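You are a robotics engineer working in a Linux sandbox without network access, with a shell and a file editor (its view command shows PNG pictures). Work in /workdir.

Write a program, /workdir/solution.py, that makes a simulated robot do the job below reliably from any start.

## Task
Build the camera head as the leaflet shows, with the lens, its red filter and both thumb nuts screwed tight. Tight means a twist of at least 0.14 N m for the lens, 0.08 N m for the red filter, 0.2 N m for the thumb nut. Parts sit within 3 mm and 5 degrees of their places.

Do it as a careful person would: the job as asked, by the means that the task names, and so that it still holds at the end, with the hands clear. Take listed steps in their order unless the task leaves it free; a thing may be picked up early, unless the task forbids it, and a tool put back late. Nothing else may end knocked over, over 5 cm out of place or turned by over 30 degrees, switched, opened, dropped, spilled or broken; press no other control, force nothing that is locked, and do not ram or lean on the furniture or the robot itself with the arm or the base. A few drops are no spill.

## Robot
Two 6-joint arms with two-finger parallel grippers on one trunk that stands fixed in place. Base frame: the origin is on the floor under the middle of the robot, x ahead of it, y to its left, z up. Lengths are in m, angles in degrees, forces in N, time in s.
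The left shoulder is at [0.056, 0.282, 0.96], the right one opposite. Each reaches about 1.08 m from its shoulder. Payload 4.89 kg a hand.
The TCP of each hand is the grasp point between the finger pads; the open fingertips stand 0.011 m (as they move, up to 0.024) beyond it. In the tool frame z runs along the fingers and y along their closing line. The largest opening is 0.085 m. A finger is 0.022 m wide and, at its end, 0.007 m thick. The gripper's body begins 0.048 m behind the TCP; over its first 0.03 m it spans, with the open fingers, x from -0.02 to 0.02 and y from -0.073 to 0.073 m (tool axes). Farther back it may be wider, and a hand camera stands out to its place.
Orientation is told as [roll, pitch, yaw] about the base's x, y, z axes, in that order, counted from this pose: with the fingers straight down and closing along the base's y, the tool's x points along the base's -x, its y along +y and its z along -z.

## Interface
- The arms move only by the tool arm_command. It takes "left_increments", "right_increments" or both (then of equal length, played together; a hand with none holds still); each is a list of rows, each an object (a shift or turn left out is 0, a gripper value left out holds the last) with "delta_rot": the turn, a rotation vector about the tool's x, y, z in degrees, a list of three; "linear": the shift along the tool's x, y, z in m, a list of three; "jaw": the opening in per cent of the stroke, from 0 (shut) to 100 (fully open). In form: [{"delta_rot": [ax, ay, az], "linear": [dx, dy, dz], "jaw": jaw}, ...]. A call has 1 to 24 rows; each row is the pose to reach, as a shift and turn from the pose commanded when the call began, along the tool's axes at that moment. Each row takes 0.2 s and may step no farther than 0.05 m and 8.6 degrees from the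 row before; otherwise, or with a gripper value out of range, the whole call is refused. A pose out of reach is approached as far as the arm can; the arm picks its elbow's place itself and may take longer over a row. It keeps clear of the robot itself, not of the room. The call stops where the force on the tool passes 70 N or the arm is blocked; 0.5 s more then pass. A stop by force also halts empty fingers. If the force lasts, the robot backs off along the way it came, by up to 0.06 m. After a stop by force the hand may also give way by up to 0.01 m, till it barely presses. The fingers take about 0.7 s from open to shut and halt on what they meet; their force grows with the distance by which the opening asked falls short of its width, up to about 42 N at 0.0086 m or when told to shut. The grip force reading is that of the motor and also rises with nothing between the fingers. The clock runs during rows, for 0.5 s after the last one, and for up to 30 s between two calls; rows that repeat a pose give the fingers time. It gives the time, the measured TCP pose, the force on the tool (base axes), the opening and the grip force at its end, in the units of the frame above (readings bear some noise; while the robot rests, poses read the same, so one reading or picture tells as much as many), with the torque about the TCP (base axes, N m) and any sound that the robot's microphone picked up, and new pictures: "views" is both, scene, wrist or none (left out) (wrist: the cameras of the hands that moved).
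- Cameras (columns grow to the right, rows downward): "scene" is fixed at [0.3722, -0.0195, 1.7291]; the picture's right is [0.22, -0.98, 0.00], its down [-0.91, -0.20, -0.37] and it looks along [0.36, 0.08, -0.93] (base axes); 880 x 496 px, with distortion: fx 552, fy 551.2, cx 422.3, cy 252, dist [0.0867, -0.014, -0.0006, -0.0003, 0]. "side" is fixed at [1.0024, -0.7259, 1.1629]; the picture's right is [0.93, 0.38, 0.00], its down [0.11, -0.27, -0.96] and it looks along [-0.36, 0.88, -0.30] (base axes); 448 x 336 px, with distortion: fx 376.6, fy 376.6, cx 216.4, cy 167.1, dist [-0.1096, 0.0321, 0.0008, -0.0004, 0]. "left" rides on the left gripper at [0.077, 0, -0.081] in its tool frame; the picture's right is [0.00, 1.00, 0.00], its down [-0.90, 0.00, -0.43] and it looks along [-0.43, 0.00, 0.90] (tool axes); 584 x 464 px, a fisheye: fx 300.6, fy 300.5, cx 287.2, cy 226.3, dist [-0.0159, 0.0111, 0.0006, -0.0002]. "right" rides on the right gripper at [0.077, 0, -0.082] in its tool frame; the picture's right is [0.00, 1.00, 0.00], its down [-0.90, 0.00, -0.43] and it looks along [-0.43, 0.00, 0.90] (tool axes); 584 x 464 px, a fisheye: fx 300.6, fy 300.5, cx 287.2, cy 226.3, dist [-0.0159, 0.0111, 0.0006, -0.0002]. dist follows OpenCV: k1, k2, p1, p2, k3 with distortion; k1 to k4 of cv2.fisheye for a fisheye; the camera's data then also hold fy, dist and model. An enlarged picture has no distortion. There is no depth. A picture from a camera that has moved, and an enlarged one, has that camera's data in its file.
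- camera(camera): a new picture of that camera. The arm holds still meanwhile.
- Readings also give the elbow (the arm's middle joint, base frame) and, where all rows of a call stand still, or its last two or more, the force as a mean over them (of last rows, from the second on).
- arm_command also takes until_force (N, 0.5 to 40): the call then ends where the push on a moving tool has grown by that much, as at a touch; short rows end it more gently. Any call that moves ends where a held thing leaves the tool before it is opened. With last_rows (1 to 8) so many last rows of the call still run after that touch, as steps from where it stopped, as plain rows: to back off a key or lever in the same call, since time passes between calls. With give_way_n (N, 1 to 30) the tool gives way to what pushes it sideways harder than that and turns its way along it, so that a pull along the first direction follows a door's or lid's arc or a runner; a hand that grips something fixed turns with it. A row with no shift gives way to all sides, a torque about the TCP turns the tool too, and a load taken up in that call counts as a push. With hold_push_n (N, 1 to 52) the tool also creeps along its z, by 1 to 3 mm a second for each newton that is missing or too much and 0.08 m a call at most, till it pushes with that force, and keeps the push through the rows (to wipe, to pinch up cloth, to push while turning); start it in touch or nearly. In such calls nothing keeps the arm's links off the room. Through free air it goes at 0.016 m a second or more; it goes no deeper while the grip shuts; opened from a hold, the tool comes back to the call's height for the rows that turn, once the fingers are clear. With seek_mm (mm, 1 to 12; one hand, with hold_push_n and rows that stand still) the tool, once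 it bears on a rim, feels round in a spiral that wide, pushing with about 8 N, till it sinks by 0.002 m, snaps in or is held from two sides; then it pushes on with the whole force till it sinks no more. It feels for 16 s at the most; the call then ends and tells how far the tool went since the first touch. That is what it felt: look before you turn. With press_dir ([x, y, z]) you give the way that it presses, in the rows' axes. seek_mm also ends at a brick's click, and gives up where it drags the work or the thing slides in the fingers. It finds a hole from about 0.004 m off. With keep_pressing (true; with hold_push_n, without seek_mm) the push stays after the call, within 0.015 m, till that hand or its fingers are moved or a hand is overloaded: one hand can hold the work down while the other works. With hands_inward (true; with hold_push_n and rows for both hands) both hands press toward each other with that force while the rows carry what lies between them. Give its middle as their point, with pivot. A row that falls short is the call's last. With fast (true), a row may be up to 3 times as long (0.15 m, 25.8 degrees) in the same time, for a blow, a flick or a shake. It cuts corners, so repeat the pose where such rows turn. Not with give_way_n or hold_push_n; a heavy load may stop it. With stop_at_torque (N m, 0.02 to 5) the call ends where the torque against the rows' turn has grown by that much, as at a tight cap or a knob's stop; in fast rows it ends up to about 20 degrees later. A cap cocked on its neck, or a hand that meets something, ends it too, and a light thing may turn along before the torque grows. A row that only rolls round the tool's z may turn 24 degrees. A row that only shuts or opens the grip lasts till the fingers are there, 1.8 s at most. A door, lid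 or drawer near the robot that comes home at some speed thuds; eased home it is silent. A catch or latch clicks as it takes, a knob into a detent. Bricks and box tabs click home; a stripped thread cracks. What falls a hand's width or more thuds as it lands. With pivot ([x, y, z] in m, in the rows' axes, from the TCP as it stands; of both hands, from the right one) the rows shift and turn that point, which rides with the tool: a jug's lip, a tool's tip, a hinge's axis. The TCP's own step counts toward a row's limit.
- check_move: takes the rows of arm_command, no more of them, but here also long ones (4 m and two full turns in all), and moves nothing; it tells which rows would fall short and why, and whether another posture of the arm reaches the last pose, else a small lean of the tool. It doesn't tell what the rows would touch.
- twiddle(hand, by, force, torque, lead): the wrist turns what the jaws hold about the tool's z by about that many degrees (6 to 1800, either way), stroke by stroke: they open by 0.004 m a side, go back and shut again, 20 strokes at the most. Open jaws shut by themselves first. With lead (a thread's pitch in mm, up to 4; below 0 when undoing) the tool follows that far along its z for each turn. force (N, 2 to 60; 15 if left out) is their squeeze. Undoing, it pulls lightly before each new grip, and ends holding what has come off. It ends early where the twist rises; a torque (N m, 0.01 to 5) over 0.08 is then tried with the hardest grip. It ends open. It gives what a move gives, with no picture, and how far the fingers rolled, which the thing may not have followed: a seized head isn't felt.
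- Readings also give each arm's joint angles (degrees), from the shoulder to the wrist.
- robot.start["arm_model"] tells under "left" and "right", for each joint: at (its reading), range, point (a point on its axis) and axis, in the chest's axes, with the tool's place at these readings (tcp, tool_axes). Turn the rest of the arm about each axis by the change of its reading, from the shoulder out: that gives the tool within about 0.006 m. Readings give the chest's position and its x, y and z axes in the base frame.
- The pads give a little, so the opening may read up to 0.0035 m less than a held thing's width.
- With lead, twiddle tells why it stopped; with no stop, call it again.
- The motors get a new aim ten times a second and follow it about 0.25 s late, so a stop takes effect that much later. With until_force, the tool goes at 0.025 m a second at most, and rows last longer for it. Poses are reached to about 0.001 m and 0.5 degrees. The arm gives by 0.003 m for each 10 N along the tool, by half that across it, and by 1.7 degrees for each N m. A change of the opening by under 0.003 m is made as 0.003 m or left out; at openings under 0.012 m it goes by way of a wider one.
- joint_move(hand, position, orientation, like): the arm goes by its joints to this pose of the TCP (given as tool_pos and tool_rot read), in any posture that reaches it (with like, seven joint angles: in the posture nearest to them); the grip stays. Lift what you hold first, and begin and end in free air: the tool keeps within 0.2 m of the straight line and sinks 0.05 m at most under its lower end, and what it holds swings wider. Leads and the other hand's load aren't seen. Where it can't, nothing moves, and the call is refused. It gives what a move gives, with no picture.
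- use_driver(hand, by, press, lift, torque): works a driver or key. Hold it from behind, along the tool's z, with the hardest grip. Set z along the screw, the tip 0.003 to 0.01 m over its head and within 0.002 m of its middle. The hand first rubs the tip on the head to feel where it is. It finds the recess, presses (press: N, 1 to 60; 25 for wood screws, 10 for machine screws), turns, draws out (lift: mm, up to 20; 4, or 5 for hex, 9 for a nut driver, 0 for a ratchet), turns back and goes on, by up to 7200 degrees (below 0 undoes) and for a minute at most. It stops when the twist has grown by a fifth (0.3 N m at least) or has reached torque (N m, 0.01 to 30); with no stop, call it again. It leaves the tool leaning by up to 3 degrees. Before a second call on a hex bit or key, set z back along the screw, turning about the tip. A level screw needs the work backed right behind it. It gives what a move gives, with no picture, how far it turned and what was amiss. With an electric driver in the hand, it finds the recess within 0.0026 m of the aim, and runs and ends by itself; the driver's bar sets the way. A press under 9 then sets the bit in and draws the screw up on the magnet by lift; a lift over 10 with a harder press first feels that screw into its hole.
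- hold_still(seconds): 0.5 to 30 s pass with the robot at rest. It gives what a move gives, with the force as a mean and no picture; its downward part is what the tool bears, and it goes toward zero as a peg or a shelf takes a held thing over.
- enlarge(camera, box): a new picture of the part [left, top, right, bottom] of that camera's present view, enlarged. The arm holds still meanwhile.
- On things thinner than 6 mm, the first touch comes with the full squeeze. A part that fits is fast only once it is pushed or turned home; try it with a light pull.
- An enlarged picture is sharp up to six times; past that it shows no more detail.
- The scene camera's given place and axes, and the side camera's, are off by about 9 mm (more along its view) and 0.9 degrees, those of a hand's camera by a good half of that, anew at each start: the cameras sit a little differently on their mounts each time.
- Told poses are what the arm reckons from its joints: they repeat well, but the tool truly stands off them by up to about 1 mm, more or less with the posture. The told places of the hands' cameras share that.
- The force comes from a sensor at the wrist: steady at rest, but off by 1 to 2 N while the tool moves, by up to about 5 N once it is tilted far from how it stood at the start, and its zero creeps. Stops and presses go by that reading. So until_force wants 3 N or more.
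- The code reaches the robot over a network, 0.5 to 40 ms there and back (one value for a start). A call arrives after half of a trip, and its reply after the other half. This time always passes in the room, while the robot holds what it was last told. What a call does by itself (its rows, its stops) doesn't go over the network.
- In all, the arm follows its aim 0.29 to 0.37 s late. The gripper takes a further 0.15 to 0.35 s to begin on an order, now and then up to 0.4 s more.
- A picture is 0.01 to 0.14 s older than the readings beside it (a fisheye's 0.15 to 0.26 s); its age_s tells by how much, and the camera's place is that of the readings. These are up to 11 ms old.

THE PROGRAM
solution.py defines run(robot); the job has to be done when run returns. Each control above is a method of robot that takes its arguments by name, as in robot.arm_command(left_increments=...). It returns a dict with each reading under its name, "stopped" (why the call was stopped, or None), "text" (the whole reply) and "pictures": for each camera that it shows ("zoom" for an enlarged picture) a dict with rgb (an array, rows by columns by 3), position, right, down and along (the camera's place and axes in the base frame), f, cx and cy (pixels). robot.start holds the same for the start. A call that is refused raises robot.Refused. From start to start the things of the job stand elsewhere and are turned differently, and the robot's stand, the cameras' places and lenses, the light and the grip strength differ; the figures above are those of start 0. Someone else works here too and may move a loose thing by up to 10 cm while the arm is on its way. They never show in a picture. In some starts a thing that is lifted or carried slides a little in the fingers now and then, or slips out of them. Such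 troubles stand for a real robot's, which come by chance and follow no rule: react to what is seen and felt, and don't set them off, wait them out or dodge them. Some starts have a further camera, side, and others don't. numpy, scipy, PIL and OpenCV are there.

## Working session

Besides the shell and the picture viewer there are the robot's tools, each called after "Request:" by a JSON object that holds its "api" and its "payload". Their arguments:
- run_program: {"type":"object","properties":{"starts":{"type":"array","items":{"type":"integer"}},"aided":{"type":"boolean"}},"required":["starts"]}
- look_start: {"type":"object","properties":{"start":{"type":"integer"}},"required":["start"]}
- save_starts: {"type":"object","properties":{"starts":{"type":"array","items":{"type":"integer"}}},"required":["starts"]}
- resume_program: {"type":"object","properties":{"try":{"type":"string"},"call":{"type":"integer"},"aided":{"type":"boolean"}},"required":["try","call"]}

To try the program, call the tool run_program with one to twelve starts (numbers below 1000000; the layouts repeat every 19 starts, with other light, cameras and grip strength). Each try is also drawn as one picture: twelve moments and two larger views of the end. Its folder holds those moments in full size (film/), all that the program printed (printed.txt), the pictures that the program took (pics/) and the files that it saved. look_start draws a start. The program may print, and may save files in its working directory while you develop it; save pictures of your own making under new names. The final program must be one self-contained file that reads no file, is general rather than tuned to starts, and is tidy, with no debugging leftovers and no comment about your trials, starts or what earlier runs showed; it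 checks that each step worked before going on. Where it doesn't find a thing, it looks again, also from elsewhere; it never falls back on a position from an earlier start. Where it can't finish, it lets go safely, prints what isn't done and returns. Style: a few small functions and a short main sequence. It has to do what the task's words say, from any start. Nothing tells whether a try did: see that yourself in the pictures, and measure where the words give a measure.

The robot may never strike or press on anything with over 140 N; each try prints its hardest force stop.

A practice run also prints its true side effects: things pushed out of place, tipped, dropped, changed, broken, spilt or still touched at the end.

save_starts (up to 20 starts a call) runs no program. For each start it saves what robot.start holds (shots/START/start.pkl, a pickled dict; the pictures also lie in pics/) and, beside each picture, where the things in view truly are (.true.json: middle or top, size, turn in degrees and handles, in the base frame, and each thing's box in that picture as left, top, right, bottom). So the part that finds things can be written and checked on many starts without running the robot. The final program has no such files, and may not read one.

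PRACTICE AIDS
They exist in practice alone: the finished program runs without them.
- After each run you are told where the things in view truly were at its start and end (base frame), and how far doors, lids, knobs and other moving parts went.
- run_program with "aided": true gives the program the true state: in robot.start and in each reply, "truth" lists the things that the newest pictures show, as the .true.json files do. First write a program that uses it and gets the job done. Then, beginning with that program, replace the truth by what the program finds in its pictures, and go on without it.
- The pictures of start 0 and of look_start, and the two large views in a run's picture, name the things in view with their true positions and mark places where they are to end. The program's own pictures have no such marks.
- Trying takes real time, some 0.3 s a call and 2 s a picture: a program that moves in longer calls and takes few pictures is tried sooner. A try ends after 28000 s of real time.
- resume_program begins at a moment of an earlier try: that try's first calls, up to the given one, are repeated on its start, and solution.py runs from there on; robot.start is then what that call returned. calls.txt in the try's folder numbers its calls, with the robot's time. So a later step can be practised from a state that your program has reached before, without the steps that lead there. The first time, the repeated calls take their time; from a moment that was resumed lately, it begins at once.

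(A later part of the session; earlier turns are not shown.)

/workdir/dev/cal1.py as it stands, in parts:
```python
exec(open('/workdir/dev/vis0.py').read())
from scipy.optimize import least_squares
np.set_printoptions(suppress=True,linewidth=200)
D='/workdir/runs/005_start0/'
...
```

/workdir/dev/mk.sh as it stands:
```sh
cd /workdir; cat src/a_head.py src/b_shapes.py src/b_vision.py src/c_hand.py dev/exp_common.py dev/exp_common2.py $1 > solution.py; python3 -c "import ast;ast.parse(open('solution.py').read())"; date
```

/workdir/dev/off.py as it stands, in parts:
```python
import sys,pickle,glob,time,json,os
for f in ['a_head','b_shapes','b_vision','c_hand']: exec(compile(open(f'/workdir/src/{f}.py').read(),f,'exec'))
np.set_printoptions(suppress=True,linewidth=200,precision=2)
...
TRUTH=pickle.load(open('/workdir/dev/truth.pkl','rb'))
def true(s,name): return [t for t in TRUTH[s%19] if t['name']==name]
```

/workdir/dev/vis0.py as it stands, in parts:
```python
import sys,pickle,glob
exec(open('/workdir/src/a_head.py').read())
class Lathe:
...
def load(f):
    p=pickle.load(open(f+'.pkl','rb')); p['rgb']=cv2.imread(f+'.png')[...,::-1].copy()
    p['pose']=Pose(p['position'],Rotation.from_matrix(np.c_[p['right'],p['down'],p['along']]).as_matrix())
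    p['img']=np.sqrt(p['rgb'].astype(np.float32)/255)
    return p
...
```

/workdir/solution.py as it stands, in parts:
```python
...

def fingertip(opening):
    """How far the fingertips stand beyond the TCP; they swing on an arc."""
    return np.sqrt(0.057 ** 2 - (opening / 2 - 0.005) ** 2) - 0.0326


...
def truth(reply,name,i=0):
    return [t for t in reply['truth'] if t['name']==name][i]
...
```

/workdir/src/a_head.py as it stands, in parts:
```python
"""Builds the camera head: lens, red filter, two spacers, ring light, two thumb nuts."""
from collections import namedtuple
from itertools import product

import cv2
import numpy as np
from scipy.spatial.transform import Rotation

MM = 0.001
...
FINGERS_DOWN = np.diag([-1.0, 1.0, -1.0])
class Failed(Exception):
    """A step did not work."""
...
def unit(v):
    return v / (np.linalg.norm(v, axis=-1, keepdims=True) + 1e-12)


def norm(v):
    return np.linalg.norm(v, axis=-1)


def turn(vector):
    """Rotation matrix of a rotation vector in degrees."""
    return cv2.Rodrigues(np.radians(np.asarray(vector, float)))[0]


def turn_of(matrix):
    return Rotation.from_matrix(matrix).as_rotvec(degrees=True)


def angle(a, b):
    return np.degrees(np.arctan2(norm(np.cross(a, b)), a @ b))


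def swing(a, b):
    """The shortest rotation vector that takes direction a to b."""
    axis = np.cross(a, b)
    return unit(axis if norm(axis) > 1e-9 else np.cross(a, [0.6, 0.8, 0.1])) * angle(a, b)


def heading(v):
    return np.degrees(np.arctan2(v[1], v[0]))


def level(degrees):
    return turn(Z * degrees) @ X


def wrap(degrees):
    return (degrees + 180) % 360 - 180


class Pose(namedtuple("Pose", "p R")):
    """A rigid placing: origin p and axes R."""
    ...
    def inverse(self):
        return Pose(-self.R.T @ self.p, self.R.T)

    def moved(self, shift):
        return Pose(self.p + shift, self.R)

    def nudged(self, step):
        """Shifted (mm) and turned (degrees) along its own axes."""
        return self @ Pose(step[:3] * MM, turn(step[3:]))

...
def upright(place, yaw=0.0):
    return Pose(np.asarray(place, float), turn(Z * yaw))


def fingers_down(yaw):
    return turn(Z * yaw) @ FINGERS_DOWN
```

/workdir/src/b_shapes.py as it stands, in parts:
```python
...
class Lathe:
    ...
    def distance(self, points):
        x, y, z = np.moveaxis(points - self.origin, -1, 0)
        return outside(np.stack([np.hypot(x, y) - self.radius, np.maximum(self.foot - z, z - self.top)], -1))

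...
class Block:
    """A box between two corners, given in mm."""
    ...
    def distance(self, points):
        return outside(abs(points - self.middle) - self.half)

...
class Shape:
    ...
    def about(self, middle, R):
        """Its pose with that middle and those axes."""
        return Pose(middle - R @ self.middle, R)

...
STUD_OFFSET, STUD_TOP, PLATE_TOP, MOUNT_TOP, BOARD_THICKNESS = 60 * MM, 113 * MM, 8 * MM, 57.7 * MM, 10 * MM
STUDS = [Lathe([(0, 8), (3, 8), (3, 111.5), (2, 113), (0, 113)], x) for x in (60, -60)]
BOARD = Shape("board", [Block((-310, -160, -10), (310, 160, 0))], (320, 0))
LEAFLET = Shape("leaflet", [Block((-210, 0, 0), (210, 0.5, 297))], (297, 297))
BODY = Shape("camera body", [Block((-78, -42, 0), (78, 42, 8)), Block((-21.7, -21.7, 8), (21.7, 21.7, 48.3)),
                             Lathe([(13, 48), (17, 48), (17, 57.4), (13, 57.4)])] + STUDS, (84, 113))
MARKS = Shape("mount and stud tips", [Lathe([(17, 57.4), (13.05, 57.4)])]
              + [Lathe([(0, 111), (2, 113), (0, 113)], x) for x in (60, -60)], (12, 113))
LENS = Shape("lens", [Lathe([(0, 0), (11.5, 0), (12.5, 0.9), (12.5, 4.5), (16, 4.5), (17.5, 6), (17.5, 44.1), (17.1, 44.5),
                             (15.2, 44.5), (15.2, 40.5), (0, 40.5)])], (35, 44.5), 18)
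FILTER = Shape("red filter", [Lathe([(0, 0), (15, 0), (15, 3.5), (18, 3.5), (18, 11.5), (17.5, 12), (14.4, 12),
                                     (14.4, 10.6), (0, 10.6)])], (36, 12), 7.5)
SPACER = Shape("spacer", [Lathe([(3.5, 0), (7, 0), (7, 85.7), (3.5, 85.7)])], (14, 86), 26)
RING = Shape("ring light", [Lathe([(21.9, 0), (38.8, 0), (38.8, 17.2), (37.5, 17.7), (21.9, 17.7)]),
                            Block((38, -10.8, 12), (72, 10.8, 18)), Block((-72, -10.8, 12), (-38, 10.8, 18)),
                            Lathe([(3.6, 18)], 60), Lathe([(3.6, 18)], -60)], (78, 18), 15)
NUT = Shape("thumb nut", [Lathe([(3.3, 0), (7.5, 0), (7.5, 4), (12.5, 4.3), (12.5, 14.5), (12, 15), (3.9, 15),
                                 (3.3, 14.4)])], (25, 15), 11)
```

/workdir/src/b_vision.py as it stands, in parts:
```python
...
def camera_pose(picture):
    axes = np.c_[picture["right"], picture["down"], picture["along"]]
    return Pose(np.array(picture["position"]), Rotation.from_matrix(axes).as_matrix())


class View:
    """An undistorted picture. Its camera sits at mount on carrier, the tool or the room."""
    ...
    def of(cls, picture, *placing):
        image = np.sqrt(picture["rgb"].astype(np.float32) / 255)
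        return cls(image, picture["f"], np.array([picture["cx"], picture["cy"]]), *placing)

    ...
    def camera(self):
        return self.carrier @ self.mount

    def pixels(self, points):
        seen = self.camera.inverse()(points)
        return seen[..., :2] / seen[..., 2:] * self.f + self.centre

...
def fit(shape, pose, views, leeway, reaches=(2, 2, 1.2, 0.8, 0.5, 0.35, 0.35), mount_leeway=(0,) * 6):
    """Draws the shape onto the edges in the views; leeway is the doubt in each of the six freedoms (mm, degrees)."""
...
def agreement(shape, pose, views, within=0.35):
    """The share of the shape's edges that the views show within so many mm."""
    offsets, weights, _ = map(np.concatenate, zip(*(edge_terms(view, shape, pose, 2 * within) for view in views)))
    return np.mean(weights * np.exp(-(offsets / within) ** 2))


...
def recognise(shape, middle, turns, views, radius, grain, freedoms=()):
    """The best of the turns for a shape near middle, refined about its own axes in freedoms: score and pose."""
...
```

View /workdir/dev/v.png

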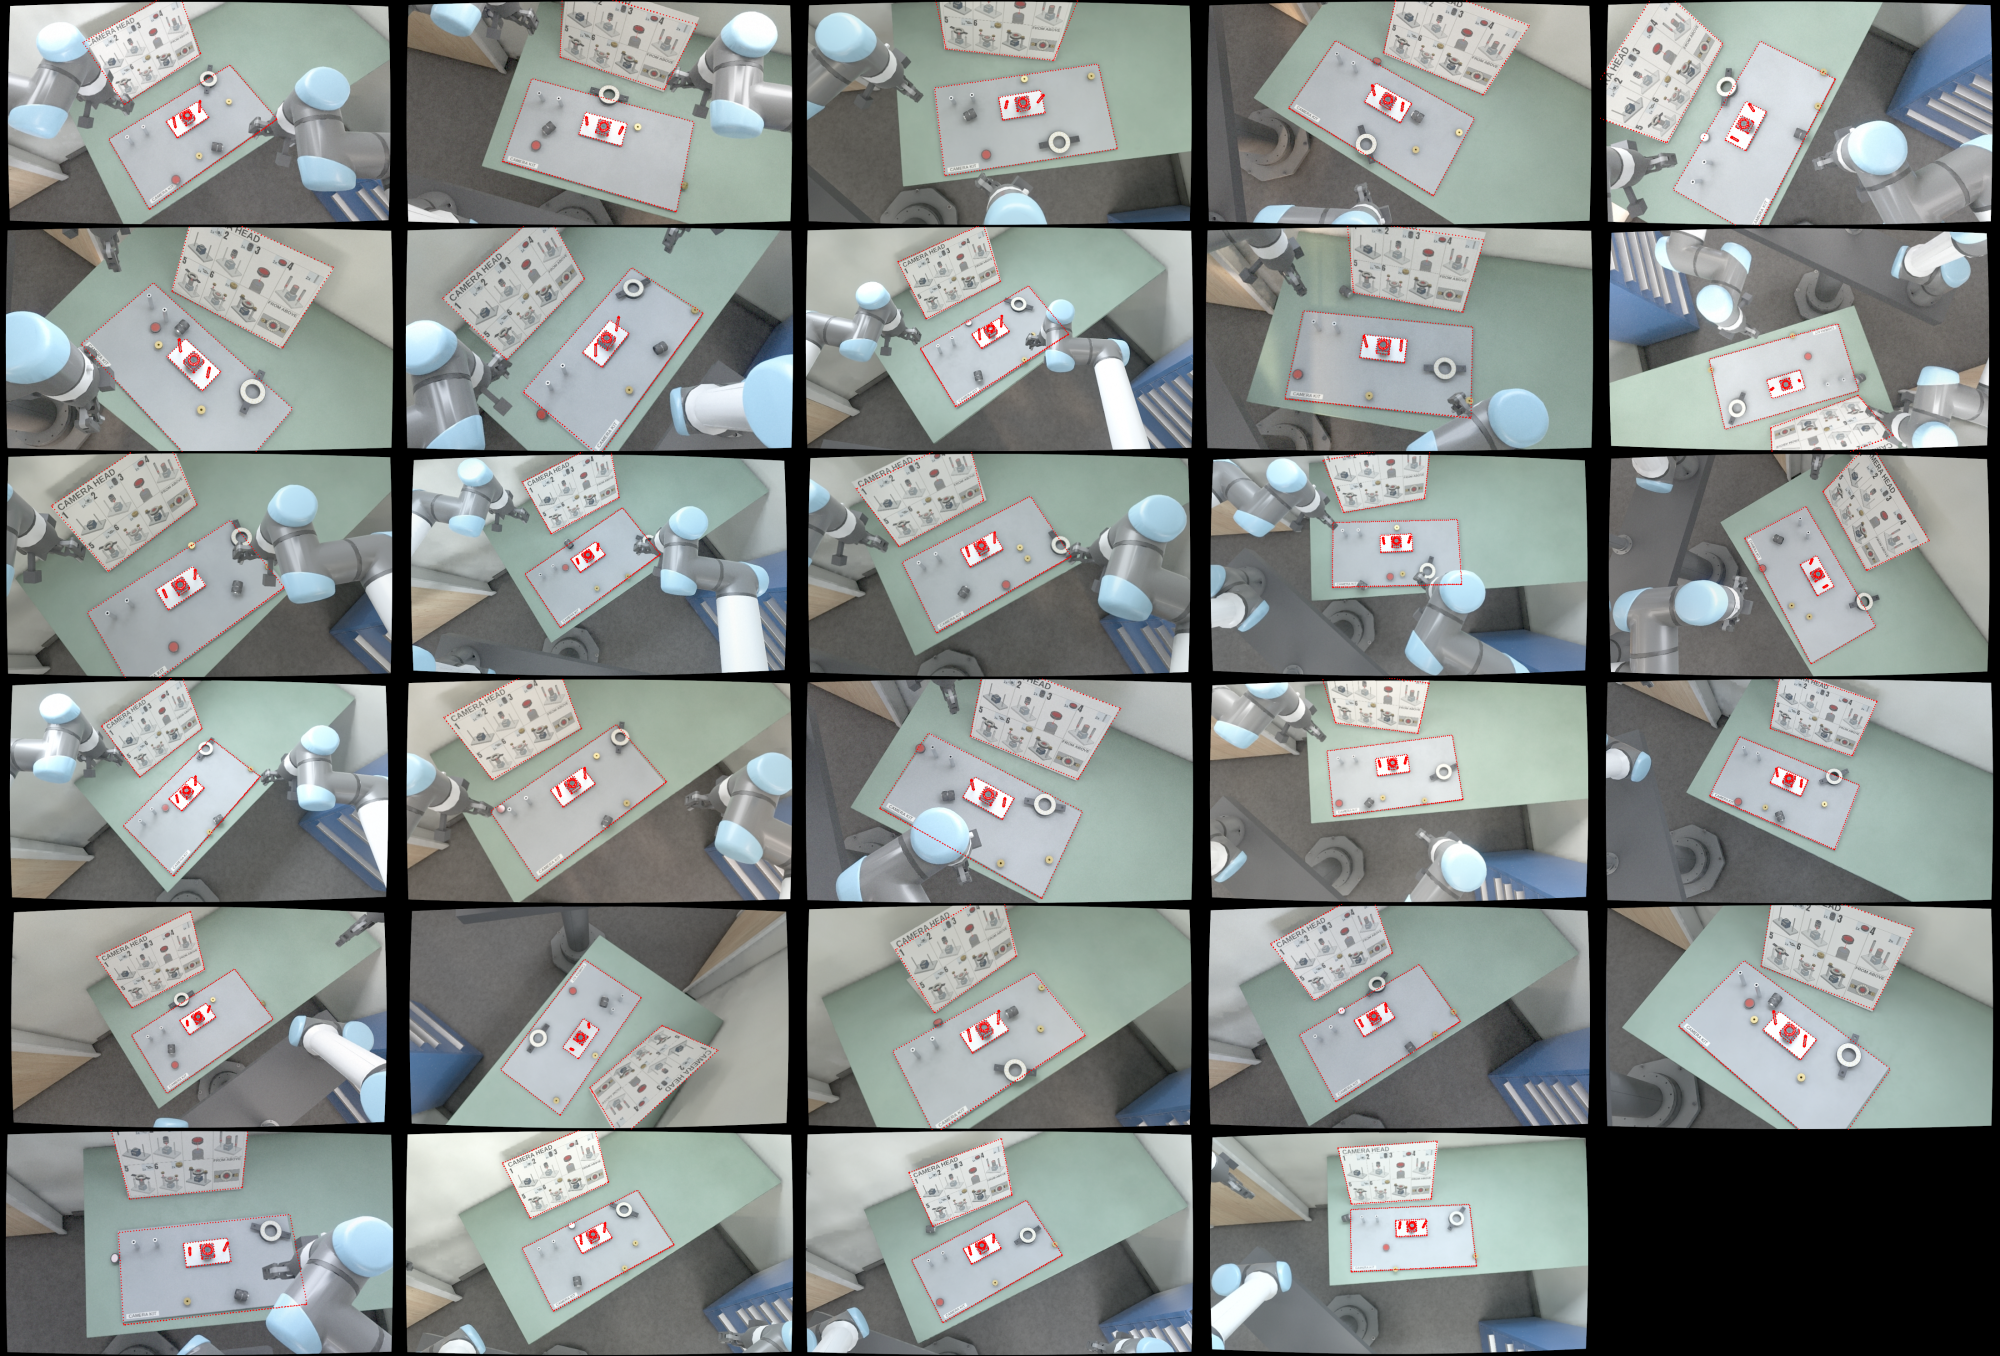

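```bash
cd /workdir; python3 - <<'E'
s=open('src/b_shapes.py').read()
s=s.replace('''BOARD = Shape("board", [Block((-310, -160, -10), (310, 160, 0))], (320, 0))
LEAFLET = Shape("leaflet", [Block((-210, 0, 0), (210, 0.5, 297))], (297, 297))''','''BOARD = Shape("board", [Block((-310, -160, -10), (310, 160, 0))], (320, 0))
PEGS = [(-170, 90), (-240, 90)]
SURROUNDINGS = Shape("table, walls and pegs", [Block((-2000, -2000, -200), (2000, 2000, -10)), Block((-2000, 450, 0), (2000, 900, 2000)),
                                               Block((-2000, -100, 0), (-720, 450, 2000)), Block((650, -2000, 0), (2000, 450, 300))]
                     + [Block((x - 3, y - 3, 0), (x + 3, y + 3, 18)) for x, y in PEGS], (4000, 0))
LEAFLET = Shape("leaflet", [Block((-210, 0, 0), (210, 0.5, 303))], (303, 303))
EASEL = Shape("leaflet and stand", [Block((-212, -2, 0), (212, 170, 308))], (303, 303))''')
open('src/b_shapes.py','w').write(s)
E
cat > src/c_hand.py <<'E'


# ---------------------------------------------------------------- the arms

UPPER_ARM, FOREARM, WRIST_SIDE, WRIST_LINK, WRIST_TO_TCP = 0.425, 0.392, 0.134, 0.1, 0.242
STROKE = 0.085
CAMERA_MOUNT = Pose(np.array([0.077, 0, -0.0815]), turn(-Y * 25.5) @ turn(Z * 90))


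def fingertip(opening):
    """How far the fingertips stand beyond the TCP; they swing on an arc."""
    return np.sqrt(0.057 ** 2 - (opening / 2 - 0.005) ** 2) - 0.0326


@cache
def hand_balls(opening):
    """Balls (x, y, z, radius) in the tool's axes that cover fingers, gripper and camera."""
    tip, pad = fingertip(opening), opening / 2
    balls = [(x, side * (pad + y), tip - z, 0) for x in (-0.011, -0.004, 0.004, 0.011) for y in (0, 0.0075)
             for z in (0, 0.01, 0.02, 0.03) for side in (1, -1)]
    for side, share in product((1, -1), (0, 0.33, 0.67, 1)):
        balls.append((0, side * np.interp(share, (0, 1), (pad + 0.014, 0.056)), np.interp(share, (0, 1), (tip - 0.045, -0.08)), 0.017))
    balls += [(0, 0, z, 0.04) for z in (-0.088, -0.12, -0.15, -0.18)]
    return np.array(balls + [(0.081, 0, -0.094, 0.025), (0.052, 0, -0.108, 0.012), (-0.045, 0, -0.088, 0.027)])


class Hand:
    def __init__(self, robot, side):
        self.robot, self.side = robot, side
        self.sign = 1 if side == "left" else -1
        self.shoulder = np.add(robot.start["arm_model"][side]["point"][0], robot.start["chest position"])
        self.fisheye = robot.start["pictures"][side]
        self.mount = CAMERA_MOUNT
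        self.home = Pose(np.array([0.36, 0.53 * self.sign, 1.15]), FINGERS_DOWN)
        self.read(robot.start)

    def read(self, reply):
        own = lambda name: np.array(reply[f"{self.side}_{name}"])
        self.tool = Pose(own("tool_pos"), Rotation.from_euler("xyz", own("tool_rot"), True).as_matrix() @ FINGERS_DOWN)
        self.opening, self.force, self.moment = float(own("gripper_width")), own("wrist_force"), own("moment")
        return reply

    def posture(self, tool, reserve=0.008):
        """Elbow, wrist points and wrist roll for a tool pose, or None out of reach."""
        wrist = tool.p - WRIST_TO_TCP * tool.axis
        ray = wrist - self.shoulder
        if norm(ray[:2]) < 0.2:
            return None
        across = level(heading(ray) + 90 + self.sign * np.degrees(np.arcsin(WRIST_SIDE / norm(ray[:2]))))
        link = cross(tool.axis, across)
        bend = wrist - WRIST_LINK * unit(link)
        knee = bend + self.sign * WRIST_SIDE * across
        span = norm(knee - self.shoulder)
        roll = np.degrees(np.arctan2(link @ tool.R[:, 1], -link @ tool.R[:, 0]))
        if norm(link) < 0.3 or not 0.2 < span < UPPER_ARM + FOREARM - reserve or abs(roll) > 168:
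            return None
        line = (knee - self.shoulder) / span
        along = (span ** 2 + UPPER_ARM ** 2 - FOREARM ** 2) / (2 * span)
        elbow = self.shoulder + along * line + np.sqrt(UPPER_ARM ** 2 - along ** 2) * cross(line, across)
        return Posture(elbow, knee, bend, wrist, roll)

    def balls(self, tool, opening):
        """Balls (x, y, z, radius) that cover hand and forearm, or None out of reach."""
        posture = self.posture(tool)
        if posture is None:
            return None
        elbow, knee, bend, wrist, _ = posture
        arm = [wrist + 0.02 * tool.axis, wrist - 0.02 * tool.axis, bend, (bend + knee) / 2, *np.linspace(knee, elbow, 6)]
        hand = hand_balls(round(opening, 3))
        return np.c_[np.vstack([tool(hand[:, :3]), arm]), np.r_[hand[:, 3], [0.06] * len(arm)]]

    def split(self, tool):
        """A tool pose as place, lean and yaw, the yaw counted as the wrist has to wind."""
        lean = swing(-Z, tool.axis)
        yaw = heading(-(turn(-lean) @ tool.R)[:, 0])
        posture = self.posture(tool, 0)
        ahead = heading(tool.p - self.shoulder) + (posture.roll if posture else 0)
        return np.r_[tool.p, lean, ahead + wrap(yaw - ahead)]

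    @staticmethod
    def path(a, b, step=0.04):
        """Tool poses between two split ones, eased in and out."""
        count = max(norm(b[:3] - a[:3]) / step, (norm(b[3:6] - a[3:6]) + abs(b[6] - a[6])) / 8)
        pace = np.minimum(np.arange(1, int(count) + 4), 2.0)
        pace = np.minimum(pace, pace[::-1])
        mixes = [a + (b - a) * share for share in np.cumsum(pace) / pace.sum()] if count > 1e-3 else [b]
        return [Pose(m[:3], turn(m[3:6]) @ fingers_down(m[6])) for m in mixes]

    def command(self, rows, **options):
        return self.read(self.robot.arm_command(**{f"{self.side}_increments": rows}, **options))

    def play(self, poses):
        for first in range(0, len(poses), 22):
            back = self.tool.inverse()
            steps = [back @ pose for pose in poses[first:first + 22]]
            rows = [{"linear": s.p.tolist(), "delta_rot": turn_of(s.R).tolist()} for s in steps]
            stopped = self.command(rows + rows[-1:] * 2)["stopped"]
            if stopped:
                raise Failed(stopped)

    def move(self, goal, step=0.04):
        self.play(self.path(self.split(self.tool), self.split(goal), step))

    def rest(self, seconds=0.5):
        return self.read(self.robot.hold_still(seconds=seconds))

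    def jaws(self, opening):
        return self.command([{"jaw": float(np.clip(opening / STROKE, 0, 1) * 100)}])

    def settle(self, goal):
        """Goes to the goal and takes out what the arm fell short by."""
        for _ in range(4):
            if norm(self.tool.p - goal.p) > 0.25 * MM or norm(turn_of(self.tool.R.T @ goal.R)) > 0.25:
                self.move(goal)

    def feel(self, shift, force):
        """Goes slowly along shift; tells whether it touched something."""
        rows = min(int(norm(shift) / 0.005) + 1, 24)
        steps = [{"linear": (self.tool.R.T @ shift * (row + 1) / rows).tolist()} for row in range(rows)]
        return bool(self.command(steps, until_force=force)["stopped"])

    def look(self, point, radius):
        """An enlarged picture of what lies within radius of point."""
        seen = (self.tool @ self.mount).inverse()(point)
        focal, size = self.fisheye["f"], self.fisheye["rgb"].shape[1::-1]
        pixel = [self.fisheye["cx"], self.fisheye["cy"]] + unit(seen[:2]) * np.radians(angle(seen, Z)) * focal
        half = focal * max(np.arctan(radius / norm(seen)), 0.165)
        pixel = np.clip(pixel, half / 2, np.array(size) - half / 2)
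        box = np.clip([pixel - half, pixel + half], 0, size).astype(int).ravel().tolist()
        picture = self.robot.enlarge(camera=self.side, box=box)["pictures"]["zoom"]
        return View.of(picture, Pose(self.tool.p, camera_pose(picture).R @ CAMERA_MOUNT.R.T), self.mount)
E
python3 - <<'E'
s=open('/workdir/src/a_head.py').read()
s=s.replace("from collections import namedtuple\n","from collections import namedtuple\nfrom functools import cache\n")
s=s.replace("from scipy.spatial.transform","from scipy.optimize import least_squares\nfrom scipy.spatial.transform")
s=s.replace('''def turn(vector):''','''def cross(a, b):
    return np.array([a[1] * b[2] - a[2] * b[1], a[2] * b[0] - a[0] * b[2], a[0] * b[1] - a[1] * b[0]])


def turn(vector):''')
s=s.replace("norm(np.cross(a, b))","norm(cross(a, b))").replace("axis = np.cross(a, b)","axis = cross(a, b)").replace("else np.cross(a, [0.6","else cross(a, [0.6")
open('/workdir/src/a_head.py','w').write(s)
s=open('/workdir/src/c_hand.py').read()
s=s.replace("\n\n\ndef fingertip","\nPosture = namedtuple(\"Posture\", \"elbow knee bend wrist roll\")\n\n\ndef fingertip")
open('/workdir/src/c_hand.py','w').write(s)
E
cat > /tmp/a.py <<'E'
exec(open('/workdir/dev/off.py').read())
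L=np.radians(25.5)
print(CAMERA_MOUNT.R-np.c_[Y, [-np.cos(L), 0, -np.sin(L)], [-np.sin(L), 0, np.cos(L)]])
class R: start=pickle.load(open('/workdir/shots/0/start.pkl','rb'))
for side in('left','right'):
    h=Hand(R,side); print(h.shoulder)
    for yaw in (-150,-90,0,90,150):
        t=Pose(np.array([0.7,h.shoulder[1],0.9]),fingers_down(yaw)); p=h.posture(t); print(yaw,p and p.roll,h.split(t))
E
python3 /tmp/a.py
```

```text
[[0. 0. 0.]
 [0. 0. 0.]
 [0. 0. 0.]]
[0.06 0.42 0.96]
-150 162.0857281721958 [  0.7    0.42   0.9    0.    -0.     0.   210.  ]
-90 102.08572817219579 [  0.7    0.42   0.9    0.    -0.     0.   270.  ]
0 12.08572817219579 [ 0.7   0.42  0.9   0.   -0.    0.    0.  ]
90 -77.91427182780421 [ 0.7   0.42  0.9   0.   -0.    0.   90.  ]
150 -137.91427182780424 [   0.7     0.42    0.9     0.     -0.      0.   -210.  ]
[ 0.06 -0.42  0.96]
-150 137.91427182780424 [  0.7   -0.42   0.9    0.    -0.     0.   210.  ]
-90 77.91427182780421 [  0.7   -0.42   0.9    0.    -0.     0.   -90.  ]
0 -12.085728172195784 [ 0.7  -0.42  0.9   0.   -0.    0.    0.  ]
90 -102.08572817219579 [   0.7    -0.42    0.9     0.     -0.      0.   -270.  ]
150 -162.0857281721958 [   0.7    -0.42    0.9     0.     -0.      0.   -210.  ]
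```

```bash
cd /workdir; sed -i 's/ahead = heading(tool.p - self.shoulder) + (posture.roll if posture else 0)/ahead = heading(tool.p - self.shoulder) - (posture.roll if posture else 0)/' src/c_hand.py
cat > src/d_bench.py <<'E'


# ---------------------------------------------------------------- the bench and the way round it

class Part:
    """A thing and its pose; held is its pose in the tool's axes while it is carried."""

    def __init__(self, shape, pose):
        self.shape, self.pose, self.held, self.seated = shape, pose, None, False

    @property
    def middle(self):
        return self.pose(self.shape.middle)


class Bench:
    """What is known of the bench, and the hand that works at it."""

    def __init__(self, robot):
        self.robot, self.parts = robot, []
        self.hand, self.idle = Hand(robot, "right"), Hand(robot, "left")
        self.board = self.body = self.leaflet = None

    @property
    def load(self):
        return next((part for part in self.parts if part.held), None)

    def room(self, balls, spare=None):
        """The least distance from the balls to anything but the spared part and the load."""
        things = [(BOARD, self.board), (SURROUNDINGS, self.board), (BODY, self.body), (EASEL, self.leaflet)]
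        things += [(part.shape, part.pose) for part in self.parts if part is not spare and not part.held]
        idle = self.idle.balls(self.idle.home, STROKE)[32:]
        least = (norm(balls[:, None, :3] - idle[:, :3]) - balls[:, 3:] - idle[:, 3]).min() - 0.02
        return min(least, *((shape.distance(pose.inverse()(balls[:, :3])) - balls[:, 3]).min() for shape, pose in things))

    def clearance(self, tools, opening=None, spare=None, laden=True):
        """The least room that arm and load have at these tool poses; below zero out of reach."""
        balls = [self.hand.balls(tool, self.hand.opening if opening is None else opening) for tool in tools]
        if any(some is None for some in balls):
            return -1
        if laden and self.load:
            hull = self.load.held(self.load.shape.hull[::5])
            balls += [np.c_[tool(hull), np.zeros(len(hull))] for tool in tools]
        return self.room(np.vstack(balls), spare)

    def route(self, start, goal):
        """The lowest clear way between two tool poses."""
        ends = [self.hand.split(tool) for tool in (start, goal)]
        wanted = min(0.015, self.clearance([start]), self.clearance([goal])) - 0.001
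        hub = self.board([0, -0.1, 0])
        for ease, height in product((0, 0.15, 0.4, 1), (0, 0.08, 0.12, 0.16, 0.2, 0.25, 0.32)):
            vias = [np.r_[end[:2] + ease * (hub[:2] - end[:2]), max(end[2], hub[2] + height), end[3:6] * (1 - ease), end[6]]
                    for end in ends]
            stops = [ends[0], *vias, ends[1]]
            legs = [(a, b) for a, b in zip(stops, stops[1:]) if norm(a - b) > 1e-4]
            if self.clearance([goal] + [tool for leg in legs for tool in self.hand.path(*leg, 0.012)]) > wanted:
                return [tool for leg in legs for tool in self.hand.path(*leg)]
        raise Failed("no clear way for the arm")

    def travel(self, goal):
        self.hand.play(self.route(self.hand.tool, goal))
        if norm(self.hand.tool.p - goal.p) > 0.003:
            self.hand.play(self.route(self.hand.tool, goal))

    def stations(self, point, distance, count, slant=10):
        """Clear tool poses that look at point from unlike sides, as near to slant (degrees from above) as may be."""
        options = []
        for azimuth, tilt in product(range(0, 360, 15), (0, 10, 20, 30, 40, 50)):
            R = turn(Z * azimuth) @ turn(-Y * tilt) @ FINGERS_DOWN
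            ray = R @ turn(-Y * 10) @ Z
            tool = Pose(point - ray * distance - R @ CAMERA_MOUNT.p, R)
            posture = self.hand.posture(tool, 0.02)
            if posture:
                options.append((abs(tilt + 10 - slant) + abs(posture.roll) / 12, tool, ray))
        chosen = []
        for _, tool, ray in sorted(options, key=lambda option: option[0]):
            if len(chosen) < count and all(angle(ray, other) > 24 for _, other in chosen) and self.clearance([tool]) > 0.025:
                chosen.append((tool, ray))
        return [tool for tool, _ in chosen]

    def views(self, point, radius, distance=0.2, count=2, slant=20):
        """Goes and looks at point from several sides."""
        for tool in self.stations(point, distance, count, slant):
            self.travel(tool)
            yield self.hand.look(point, radius)
E
cat > src/e_find.py <<'E'


# ---------------------------------------------------------------- finding things

def yaws(R, span, step):
    return [R @ turn(Z * yaw) for yaw in np.arange(-span, span, step)]


def find_bench(bench):
    """Finds board, body and leaflet from the scene camera, and picks the nearer hand to work with."""
    for hand in (bench.hand, bench.idle):
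        hand.move(hand.tool.moved(Z * 0.03))
        hand.move(hand.home)
    box = [0, 0, *bench.robot.start["pictures"]["scene"]["rgb"].shape[1::-1]]
    picture = bench.robot.enlarge(camera="scene", box=box)["pictures"]["zoom"]
    views = [View.of(picture, camera_pose(picture))]
    score, board = recognise(BOARD, np.array([0.7, 0, BOARD_TOP]), yaws(np.eye(3), 90, 2), views, 0.55, 5 * MM, [Z])
    board = board if board.R[:, 1] @ board.p > 0 else board @ upright((0, 0, 0), 180)
    _, body = recognise(BODY, board(BODY.middle), yaws(board.R, 90, 6), views, 0.15, 2.5 * MM, [Z])
    leanings = [R @ turn(-X * 30) for R in yaws(board.R, 27, 3)]
    _, leaflet = max((recognise(LEAFLET, board([x, 0.3, 0.121]), leanings, views, 0.1, 6 * MM, [Z * 0.87 - Y * 0.5])
                      for x in (-0.15, 0, 0.15)), key=lambda found: found[0])
    bench.board, bench.body, bench.leaflet = board, body, leaflet
    bench.parts = [Part(SPACER, board @ upright((x * MM, y * MM, 0))) for x, y in PEGS]
    bench.hand, bench.idle = sorted((bench.hand, bench.idle), key=lambda hand: norm(hand.shoulder - body.p) + 0.1 * hand.sign)


def body_in(view, body, radius):
    """The body's pose as one view shows it."""
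    _, body = recognise(BODY, body(BODY.middle), yaws(body.R, 90, 4), [view], radius, 1.2 * MM, [Z])
    return fit(BODY, body, [view], (3, 3, 2, 1, 1, 2), (2, 1.5, 1, 0.7))


def mark_views(hand, body):
    return [hand.look(body(point), 0.02) for point in ([STUD_OFFSET, 0, STUD_TOP], [-STUD_OFFSET, 0, STUD_TOP])]


def calibrate(bench):
    """Finds how the camera sits on the hand from views of the body all round, and the body's height by touch."""
    hand, wide, fine, sightings = bench.hand, [], [], []
    body = first = bench.body
    for view in bench.views(body(Z * 0.07), 0.11, 0.2, 4):
        seen = body_in(view, body, 0.05)
        body = seen if seen.R[:, 0] @ body.R[:, 0] > 0 else seen @ upright((0, 0, 0), 180)
        wide.append(view)
        sightings.append(view.pixels(body(BODY.hull[::20])))
        fine += mark_views(hand, body) + [hand.look(body(Z * MOUNT_TOP), 0.02)]
    body = upright(body.p, heading(body.R[:, 0]))

    def misfit(change):
        for view in wide + fine:
            view.mount = CAMERA_MOUNT.nudged(change[6:])
        errors = [view.pixels(body.nudged(change[:6])(BODY.hull[::20])) - seen for view, seen in zip(wide, sightings)]
        return np.r_[np.ravel(errors) / 10, change / (10, 10, 3, 0.05, 0.05, 3, 6, 6, 6, 1, 1, 1)]

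    change = least_squares(misfit, np.zeros(12), loss="soft_l1", f_scale=0.3).x
    misfit(change)
    body = fit(MARKS, body.nudged(change[:6]), fine, (1, 1, 3, 0.3, 0.3, 1), (1, 1, 0.7, 0.5, 0.35, 0.25), (2, 2, 3, 0.5, 0.5, 0.5))
    if agreement(MARKS, body, fine, 0.25) < 0.4:
        raise Failed("the views of the body disagree")
    shift = (body.p - first.p) * [1, 1, 0]
    bench.board, bench.leaflet, bench.body = bench.board.moved(shift), bench.leaflet.moved(shift), body
    for part in bench.parts:
        part.pose = part.pose.moved(shift)
    rise = Z * (touch_mount(bench) - body(Z * MOUNT_TOP)[2])
    for view in fine:
        view.mount = view.mount.moved(-rise)
    bench.body = fit(MARKS, body.moved(rise), fine, (1, 1, 0, 0.3, 0.3, 1), (0.5, 0.35, 0.25), (2, 2, 3, 0.5, 0.5, 0.5))
    bench.board, hand.mount = bench.board.moved(Z * (bench.body.p - bench.board.p)), fine[0].mount


def touch_mount(bench):
    """The height of the lens mount's rim, felt with the fingertips."""
    hand, rim = bench.hand, bench.body(Z * MOUNT_TOP)
    hand.jaws(0.022)
    above = min((Pose(rim + Z * (fingertip(hand.opening) + 0.012), fingers_down(heading(bench.body.R[:, 0]) + yaw))
                 for yaw in (0, 180)), key=lambda tool: abs(hand.split(tool)[6]))
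    bench.travel(above.moved(Z * 0.06))
    hand.move(above)
    touched = hand.feel(-Z * 0.022, 3)
    hand.rest()
    height = hand.tool.p[2] - fingertip(hand.opening)
    hand.move(above.moved(Z * 0.06))
    if not touched:
        raise Failed("the lens mount is not where it was seen")
    return height
E
sed -i 's/^STUD_OFFSET, STUD_TOP, PLATE_TOP, MOUNT_TOP, BOARD_THICKNESS = .*/BOARD_TOP, BOARD_THICKNESS = 0.75, 10 * MM\nSTUD_OFFSET, STUD_TOP, PLATE_TOP, MOUNT_TOP = 60 * MM, 113 * MM, 8 * MM, 57.7 * MM/' src/b_shapes.py
sed -i "s/\['a_head','b_shapes','b_vision','c_hand'\]/sorted(os.path.basename(f)[:-3] for f in glob.glob('\/workdir\/src\/*.py'))/" dev/off.py
cat >> dev/off.py <<'E'
SH={'lens':LENS,'red filter':FILTER,'spacer':SPACER,'ring light':RING,'thumb nut':NUT}
def true_pose(t,board):
    shape=SH[t['name']]; c=np.array(t['centre']); tilt=t['tilt']
    if shape is LENS: d=level(t['yaw']+180)
    else:
        q=board.inverse()(c); d=board.R@(X*np.sign(q[0]) if abs(q[0])-.31>abs(q[1])-.16 else Y*np.sign(q[1]))
    a=Z*np.cos(np.radians(tilt))+d*np.sin(np.radians(tilt))
    return shape.about(c,turn(swing(Z,a))@turn(Z*t['yaw']))
class FakeRobot:
    def __init__(s,n): s.start=pickle.load(open(f'/workdir/shots/{n%19}/start.pkl','rb'))
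def true_bench(s):
    b=Bench(FakeRobot(s)); t=true(s,'camera kit board')[0]; b.board=upright(t['centre'][:2]+[0.75],t['yaw']); b.body=b.board@upright((0,.045,0))
    tl=true(s,'leaflet'); L={0:(-20,330,0),3:(0,310,0),6:(0,360,0),7:(0,330,0),16:(0,330,0)}
    P=upright(tl[0]['centre'][:2]+[0.74],tl[0]['yaw']) if tl else b.board@upright((L[s%19][0]*MM,L[s%19][1]*MM,-.01))
    b.leaflet=P@Pose(-Y*0.0965,turn(-X*30))
    b.parts=[Part(SH[t['name']],true_pose(t,b.board)) for t in TRUTH[s%19] if t['name'] in SH]
    b.hand,b.idle=sorted((b.hand,b.idle),key=lambda hand:norm(hand.shoulder-b.body.p)+0.1*hand.sign)
    b.hand.tool=b.hand.home
    def play(poses): b.rows+=len(poses)+4.5; b.hand.tool=poses[-1] if poses else b.hand.tool
    b.rows=0; b.hand.play=play; b.hand.look=lambda p,r:None
    return b
E
cat > dev/t4.py <<'E'
exec(open('/workdir/dev/off.py').read())
for s in range(19):
    b=true_bench(s); t0=time.time(); out=[]
    def desc(ts): return ' '.join('%d/%d'%(round(angle(t.axis,-Z)),b.hand.posture(t).roll) for t in ts)
    for name,pt,d,n,sl in [('body',b.body(Z*.07),.2,4,20)]+[('cell',b.board([x,y,0]),.35,1,10) for x,y in product((-.26,0,.26),(-.09,.13))]+[(p.shape.name[:4],p.middle,.2,2,20) for p in b.parts]:
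        st=b.stations(pt,d,n,sl); out.append(name+':'+desc(st))
        for t in st:
            try: b.travel(t)
            except Failed as e: out.append('NOROUTE'); b.hand.tool=t
    print(s,b.hand.side,'%.0fs cpu %.1f'%(b.rows*.2,time.time()-t0),' | '.join(out))
E
python3 dev/t4.py
```

```text
0 right 82s cpu 0.5 body:10/-2 10/74 10/-78 30/29 | cell:0/0 | cell:20/0 | cell:0/-5 | cell:20/0 | cell:0/7 | cell:20/0 | ring:30/5 30/-41 | spac:10/-5 10/70 | spac:10/0 10/-76 | lens:10/6 10/-70 | red :10/7 10/-68 | thum:10/-2 10/74 | thum:10/0 10/-75
1 right 91s cpu 0.7 body:10/-1 10/75 10/-77 10/150 | cell:0/-4 | cell:0/-2 | cell:0/-7 | cell:0/-4 | cell:0/-1 | cell:0/-1 | ring:10/-5 10/70 | spac:10/-5 10/70 | spac:10/-1 10/74 | lens:10/0 10/-75 | red :10/6 10/-69 | thum:10/0 10/77 | thum:10/2 10/-76
2 right 92s cpu 0.5 body:10/2 10/-74 10/78 10/-148 | cell:0/2 | cell:0/125 | cell:0/-3 | cell:10/5 | cell:0/56 | cell:20/-9 | ring:10/4 10/-72 | spac:10/0 10/75 | spac:10/4 10/-72 | lens:10/0 10/75 | red :10/7 10/-69 | thum:20/3 20/-59 | thum:30/5 30/-40
3 right 91s cpu 0.6 body:10/-1 10/75 10/-77 10/149 | cell:0/0 | cell:0/4 | cell:0/7 | cell:0/1 | cell:0/6 | cell:20/3 | ring:10/3 10/-72 | spac:10/-2 10/73 | spac:10/2 10/-73 | lens:10/6 10/83 | red :10/-4 10/71 | thum:20/0 20/63 | thum:10/-1 10/74
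4 right 90s cpu 0.6 body:10/-5 10/70 10/-82 10/145 | cell:0/-2 | cell:10/-2 | cell:0/4 | cell:10/-4 | cell:0/2 | cell:20/-4 | ring:20/6 20/-55 | spac:10/6 10/-69 | spac:10/-3 10/72 | lens:10/-2 10/74 | red :10/3 10/-72 | thum:10/-1 10/74 | thum:10/3 10/-72
5 right 90s cpu 0.6 body:10/4 10/-71 10/80 10/-146 | cell:0/-6 | cell:10/-7 | cell:0/0 | cell:10/6 | cell:0/-2 | cell:20/6 | ring:10/-5 20/57 | spac:10/2 10/-73 | spac:10/7 10/-68 | lens:10/-1 10/-77 | red :10/2 10/-73 | thum:10/28 10/-47 | thum:10/-6 10/70
6 right 89s cpu 0.7 body:10/2 10/-75 10/79 10/-149 | cell:0/-3 | cell:0/2 | cell:0/-4 | cell:0/4 | cell:0/2 | cell:0/-6 | ring:10/-6 10/70 | spac:10/-6 10/70 | spac:10/1 10/-75 | lens:10/20 10/-59 | red :10/-4 10/72 | thum:10/-2 10/76 | thum:10/-6 10/71
7 right 90s cpu 0.6 body:10/6 10/-70 10/82 10/-145 | cell:0/-4 | cell:0/84 | cell:0/1 | cell:0/96 | cell:0/-1 | cell:20/-7 | ring:10/-4 10/71 | spac:10/4 10/-72 | spac:10/-6 10/70 | lens:10/0 10/-76 | red :10/-3 10/73 | thum:10/-5 10/71 | thum:10/5 10/-70
8 right 89s cpu 0.5 body:10/-7 10/68 10/-83 10/144 | cell:0/-2 | cell:0/0 | cell:0/1 | cell:0/-4 | cell:0/-1 | cell:10/-5 | ring:10/6 10/-69 | spac:10/6 10/-69 | spac:10/-2 10/73 | lens:10/-6 20/56 | red :10/0 10/76 | thum:10/-4 10/72 | thum:10/2 10/-74
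9 right 88s cpu 0.5 body:10/-4 10/72 10/-80 10/147 | cell:0/0 | cell:10/0 | cell:0/-7 | cell:10/-2 | cell:0/4 | cell:20/-2 | ring:20/-2 20/60 | spac:10/-6 10/69 | spac:10/-2 10/73 | lens:10/3 20/-59 | red :10/4 10/-72 | thum:10/-1 10/75 | thum:10/0 10/-75
10 right 93s cpu 0.5 body:10/0 10/75 10/-76 10/150 | cell:0/5 | cell:10/2 | cell:0/-2 | cell:0/104 | cell:0/5 | cell:10/-1 | ring:10/-4 10/71 | spac:10/-3 10/72 | spac:10/1 10/-74 | lens:10/0 10/76 | red :10/-5 10/70 | thum:10/-7 10/68 | thum:10/4 10/-72
11 right 91s cpu 0.5 body:10/-7 10/68 10/-83 10/144 | cell:0/-2 | cell:0/0 | cell:0/2 | cell:0/-4 | cell:0/-1 | cell:10/-5 | ring:10/-2 10/73 | spac:10/6 10/-69 | spac:10/-2 10/73 | lens:10/-1 10/75 | red :10/-12 10/79 | thum:10/6 10/-70 | thum:10/4 10/-71
12 right 87s cpu 0.4 body:10/6 10/-69 10/82 10/-144 | cell:0/-4 | cell:0/-3 | cell:0/1 | cell:0/67 | cell:0/-1 | cell:20/-6 | ring:10/-3 10/73 | spac:10/4 10/-71 | spac:10/-5 10/71 | lens:10/0 10/76 | red :10/-1 10/75 | thum:10/-5 10/70 | thum:10/6 10/-69
13 right 94s cpu 0.5 body:10/-1 10/75 10/-77 10/149 | cell:0/4 | cell:0/106 | cell:0/-4 | cell:0/0 | cell:0/4 | cell:10/-1 | ring:10/-1 10/74 | spac:10/-3 10/72 | spac:10/1 10/-74 | lens:10/-4 10/72 | red :10/-1 10/74 | thum:10/0 10/75 | thum:10/-7 10/69
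14 right 81s cpu 0.4 body:10/-5 10/71 10/-81 30/26 | cell:0/-2 | cell:20/-3 | cell:0/6 | cell:20/-3 | cell:0/4 | cell:20/-3 | ring:30/1 40/-45 | spac:10/6 20/-56 | spac:20/-3 20/59 | lens:10/-5 10/71 | red :10/2 10/-74 | thum:10/-2 10/73 | thum:10/1 10/-74
15 right 91s cpu 0.5 body:10/-5 10/70 10/-82 10/145 | cell:0/0 | cell:0/0 | cell:0/3 | cell:0/-3 | cell:0/0 | cell:10/-4 | ring:10/-2 10/73 | spac:10/-6 10/69 | spac:10/-1 10/75 | lens:10/0 10/-76 | red :10/-11 10/80 | thum:10/6 10/-70 | thum:10/-2 10/73
16 right 92s cpu 0.5 body:10/3 10/-72 10/80 10/-147 | cell:0/5 | cell:0/-6 | cell:0/-1 | cell:0/110 | cell:0/-2 | cell:20/8 | ring:20/5 30/-41 | spac:10/1 10/-74 | spac:10/6 10/-69 | lens:10/-6 10/69 | red :10/-5 10/70 | thum:10/1 10/-74 | thum:10/-3 10/72
17 right 91s cpu 0.5 body:10/-5 10/70 10/-81 10/146 | cell:0/0 | cell:0/73 | cell:0/5 | cell:0/-3 | cell:0/1 | cell:10/-4 | ring:10/0 10/75 | spac:10/-7 10/69 | spac:10/-1 10/74 | lens:10/3 10/-72 | red :10/2 10/-73 | thum:10/7 10/-69 | thum:10/2 10/-73
18 right 85s cpu 0.4 body:10/-5 10/70 10/-81 30/25 | cell:0/-4 | cell:10/-3 | cell:0/5 | cell:20/-4 | cell:0/33 | cell:30/-2 | ring:10/-6 10/69 | spac:10/6 10/-69 | spac:10/-4 10/71 | lens:10/0 10/75 | red :10/-3 10/73 | thum:10/-5 10/70 | thum:10/-5 10/70
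```

```bash
cd /workdir; python3 - <<'E'
s=open('src/e_find.py').read()
s=s.replace("for view in bench.views(body(Z * 0.07), 0.11, 0.2, 4):","for view in chain(bench.views(body(Z * 0.07), 0.11, 0.2, 3), bench.views(body(Z * 0.07), 0.11, 0.2, 1, 50)):")
open('src/e_find.py','w').write(s)
s=open('src/a_head.py').read()
s=s.replace("from itertools import product","from itertools import chain, product")
open('src/a_head.py','w').write(s)
E
cat > dev/mk.sh <<'E'
cd /workdir; cat src/*.py $@ > solution.py; python3 -c "import ast;ast.parse(open('solution.py').read())"; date
E
cat > dev/hook.py <<'E'


import pickle, sys, time
np.set_printoptions(suppress=True, linewidth=200, precision=2)
VIEWS = []
_look = Hand.look
def _logged(self, point, radius):
    v = _look(self, point, radius); f = sys._getframe(1); names = []
    while f and len(names) < 4: names.append(f.f_code.co_name); f = f.f_back
    VIEWS.append(dict(by=names, point=point, radius=radius, f=v.f, centre=v.centre, carrier=tuple(v.carrier), mount=tuple(v.mount), opening=self.opening))
    pickle.dump(VIEWS, open('views.pkl', 'wb'))
    return v
Hand.look = _logged
def state(b): return dict(board=tuple(b.board), body=tuple(b.body), leaflet=tuple(b.leaflet), mount=tuple(b.hand.mount), side=b.hand.side,
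    parts=[(p.shape.name, p.pose and tuple(p.pose), p.held and tuple(p.held), p.seated) for p in b.parts])
def text(pose): return f"{pose.p*1000} axis {np.degrees(pose.axis)} yaw {heading(pose.R[:,0]):.2f}"
E
cat > dev/exp5.py <<'E'
def run(robot):
    b=Bench(robot); find_bench(b); pickle.dump(state(b),open('state0.pkl','wb'))
    try: calibrate(b)
    except Failed as e: print('FAILED',e)
    m=CAMERA_MOUNT.inverse()@b.hand.mount; print('mount',np.r_[m.p*1000,turn_of(m.R)],'body',text(b.body))
    pickle.dump(state(b),open('state.pkl','wb')); b.hand.jaws(0.085)
    for x,y in ((-.26,-.09),(-.26,.13),(0,.13),(.26,.13),(.26,-.09),(0,-.09)):
        list(b.views(b.board([x,y,0]),0.17,0.35,1,10))
    T=pickle.load(open('/workdir/dev/truth.pkl','rb'))
    th=min(T.values(),key=lambda ts:min(norm(np.array(t['centre'][:2])-b.body.p[:2])+abs(wrap(2*(t['yaw']-heading(b.body.R[:,0]))))/2000 for t in ts if t['name']=='camera body'))
    SH={'lens':LENS,'red filter':FILTER,'spacer':SPACER,'ring light':RING,'thumb nut':NUT}
    for t in sorted(th,key=lambda t:-t['centre'][1]):
        if t['name'] in SH: list(b.views(np.array(t['centre']),SH[t['name']].reach+0.015))
    print('clock',b.hand.rest()['clock'])
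E
bash dev/mk.sh dev/hook.py dev/exp5.py
```

```text
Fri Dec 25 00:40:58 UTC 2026
```

Request:
{"api": "run_program", "payload": {"starts": [39,46], "aided": true}}

```text
start 39: the program ran to its end; ended at 106 s after 68 calls; force stops 0; side effects: none; picture: runs/009_start39/film.png
truly, at the start (base frame, m): camera body middle [0.481, -0.034, 0.806], turned -91.0 degrees; ring light middle [0.609, -0.024, 0.757], turned -91.0 degrees; spacer middle [0.529, 0.136, 0.793], turned -91.0 degrees; spacer middle [0.53, 0.206, 0.793], turned -91.0 degrees; lens middle [0.431, 0.153, 0.768], turned 147.0 degrees; red filter middle [0.363, 0.18, 0.756], turned -5.0 degrees; thumb nut middle [0.518, -0.151, 0.757], turned -143.0 degrees; thumb nut middle [0.363, -0.351, 0.752], turned 161.0 degrees; camera kit board middle [0.436, -0.033, 0.754], turned -91.0 degrees; leaflet middle [0.793, -0.018, 0.873], turned -96.0 degrees
truly, at the end (base frame, m): camera body middle [0.481, -0.034, 0.806], turned -91.0 degrees; ring light middle [0.609, -0.024, 0.757], turned -91.0 degrees; spacer middle [0.529, 0.136, 0.793], turned -91.0 degrees; spacer middle [0.53, 0.206, 0.793], turned -91.0 degrees; lens middle [0.431, 0.153, 0.768], turned 147.0 degrees; red filter middle [0.363, 0.18, 0.756], turned -5.0 degrees; thumb nut middle [0.518, -0.151, 0.757], turned -143.0 degrees; thumb nut middle [0.363, -0.351, 0.752], turned 161.0 degrees; camera kit board middle [0.436, -0.033, 0.754], turned -91.0 degrees
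FAILED the views of the body disagree
mount [0. 0. 0. 0. 0. 0.] body [492.5 -32.5 750. ] axis [ 0.   0.  57.3] yaw -90.82
clock 106.5

start 46: the program ran to its end; ended at 109 s after 68 calls; force stops 0; side effects: none; picture: runs/009_start46/film.png
truly, at the start (base frame, m): camera body middle [0.659, -0.024, 0.806], turned -42.0 degrees; ring light middle [0.785, -0.205, 0.759], turned 143.0 degrees; spacer middle [0.563, 0.123, 0.793], turned -42.0 degrees; spacer middle [0.511, 0.17, 0.793], turned -42.0 degrees; lens middle [0.671, 0.238, 0.758], turned -164.0 degrees; red filter middle [0.366, 0.073, 0.756], turned -55.0 degrees; thumb nut middle [0.783, -0.337, 0.757], turned -79.0 degrees; thumb nut middle [0.524, -0.13, 0.757], turned 160.0 degrees; leaflet middle [0.901, 0.145, 0.873], turned -47.0 degrees; camera kit board middle [0.628, -0.058, 0.754], turned -42.0 degrees
truly, at the end (base frame, m): camera body middle [0.659, -0.024, 0.806], turned -42.0 degrees; ring light middle [0.785, -0.205, 0.759], turned 143.0 degrees; spacer middle [0.563, 0.123, 0.793], turned -42.0 degrees; spacer middle [0.511, 0.17, 0.793], turned -42.0 degrees; lens middle [0.671, 0.238, 0.758], turned -164.0 degrees; red filter middle [0.366, 0.073, 0.756], turned -55.0 degrees; thumb nut middle [0.783, -0.337, 0.757], turned -79.0 degrees; thumb nut middle [0.524, -0.13, 0.757], turned 160.0 degrees; camera kit board middle [0.628, -0.058, 0.754], turned -42.0 degrees
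FAILED the views of the body disagree
mount [0. 0. 0. 0. 0. 0.] body [645.    2.5 750. ] axis [ 0.   0.  57.3] yaw -42.00
clock 108.7
```

```bash
df -h /workdir | tail -1
```

```text
/dev/vda        252G  1.8G   80G   3% /
```

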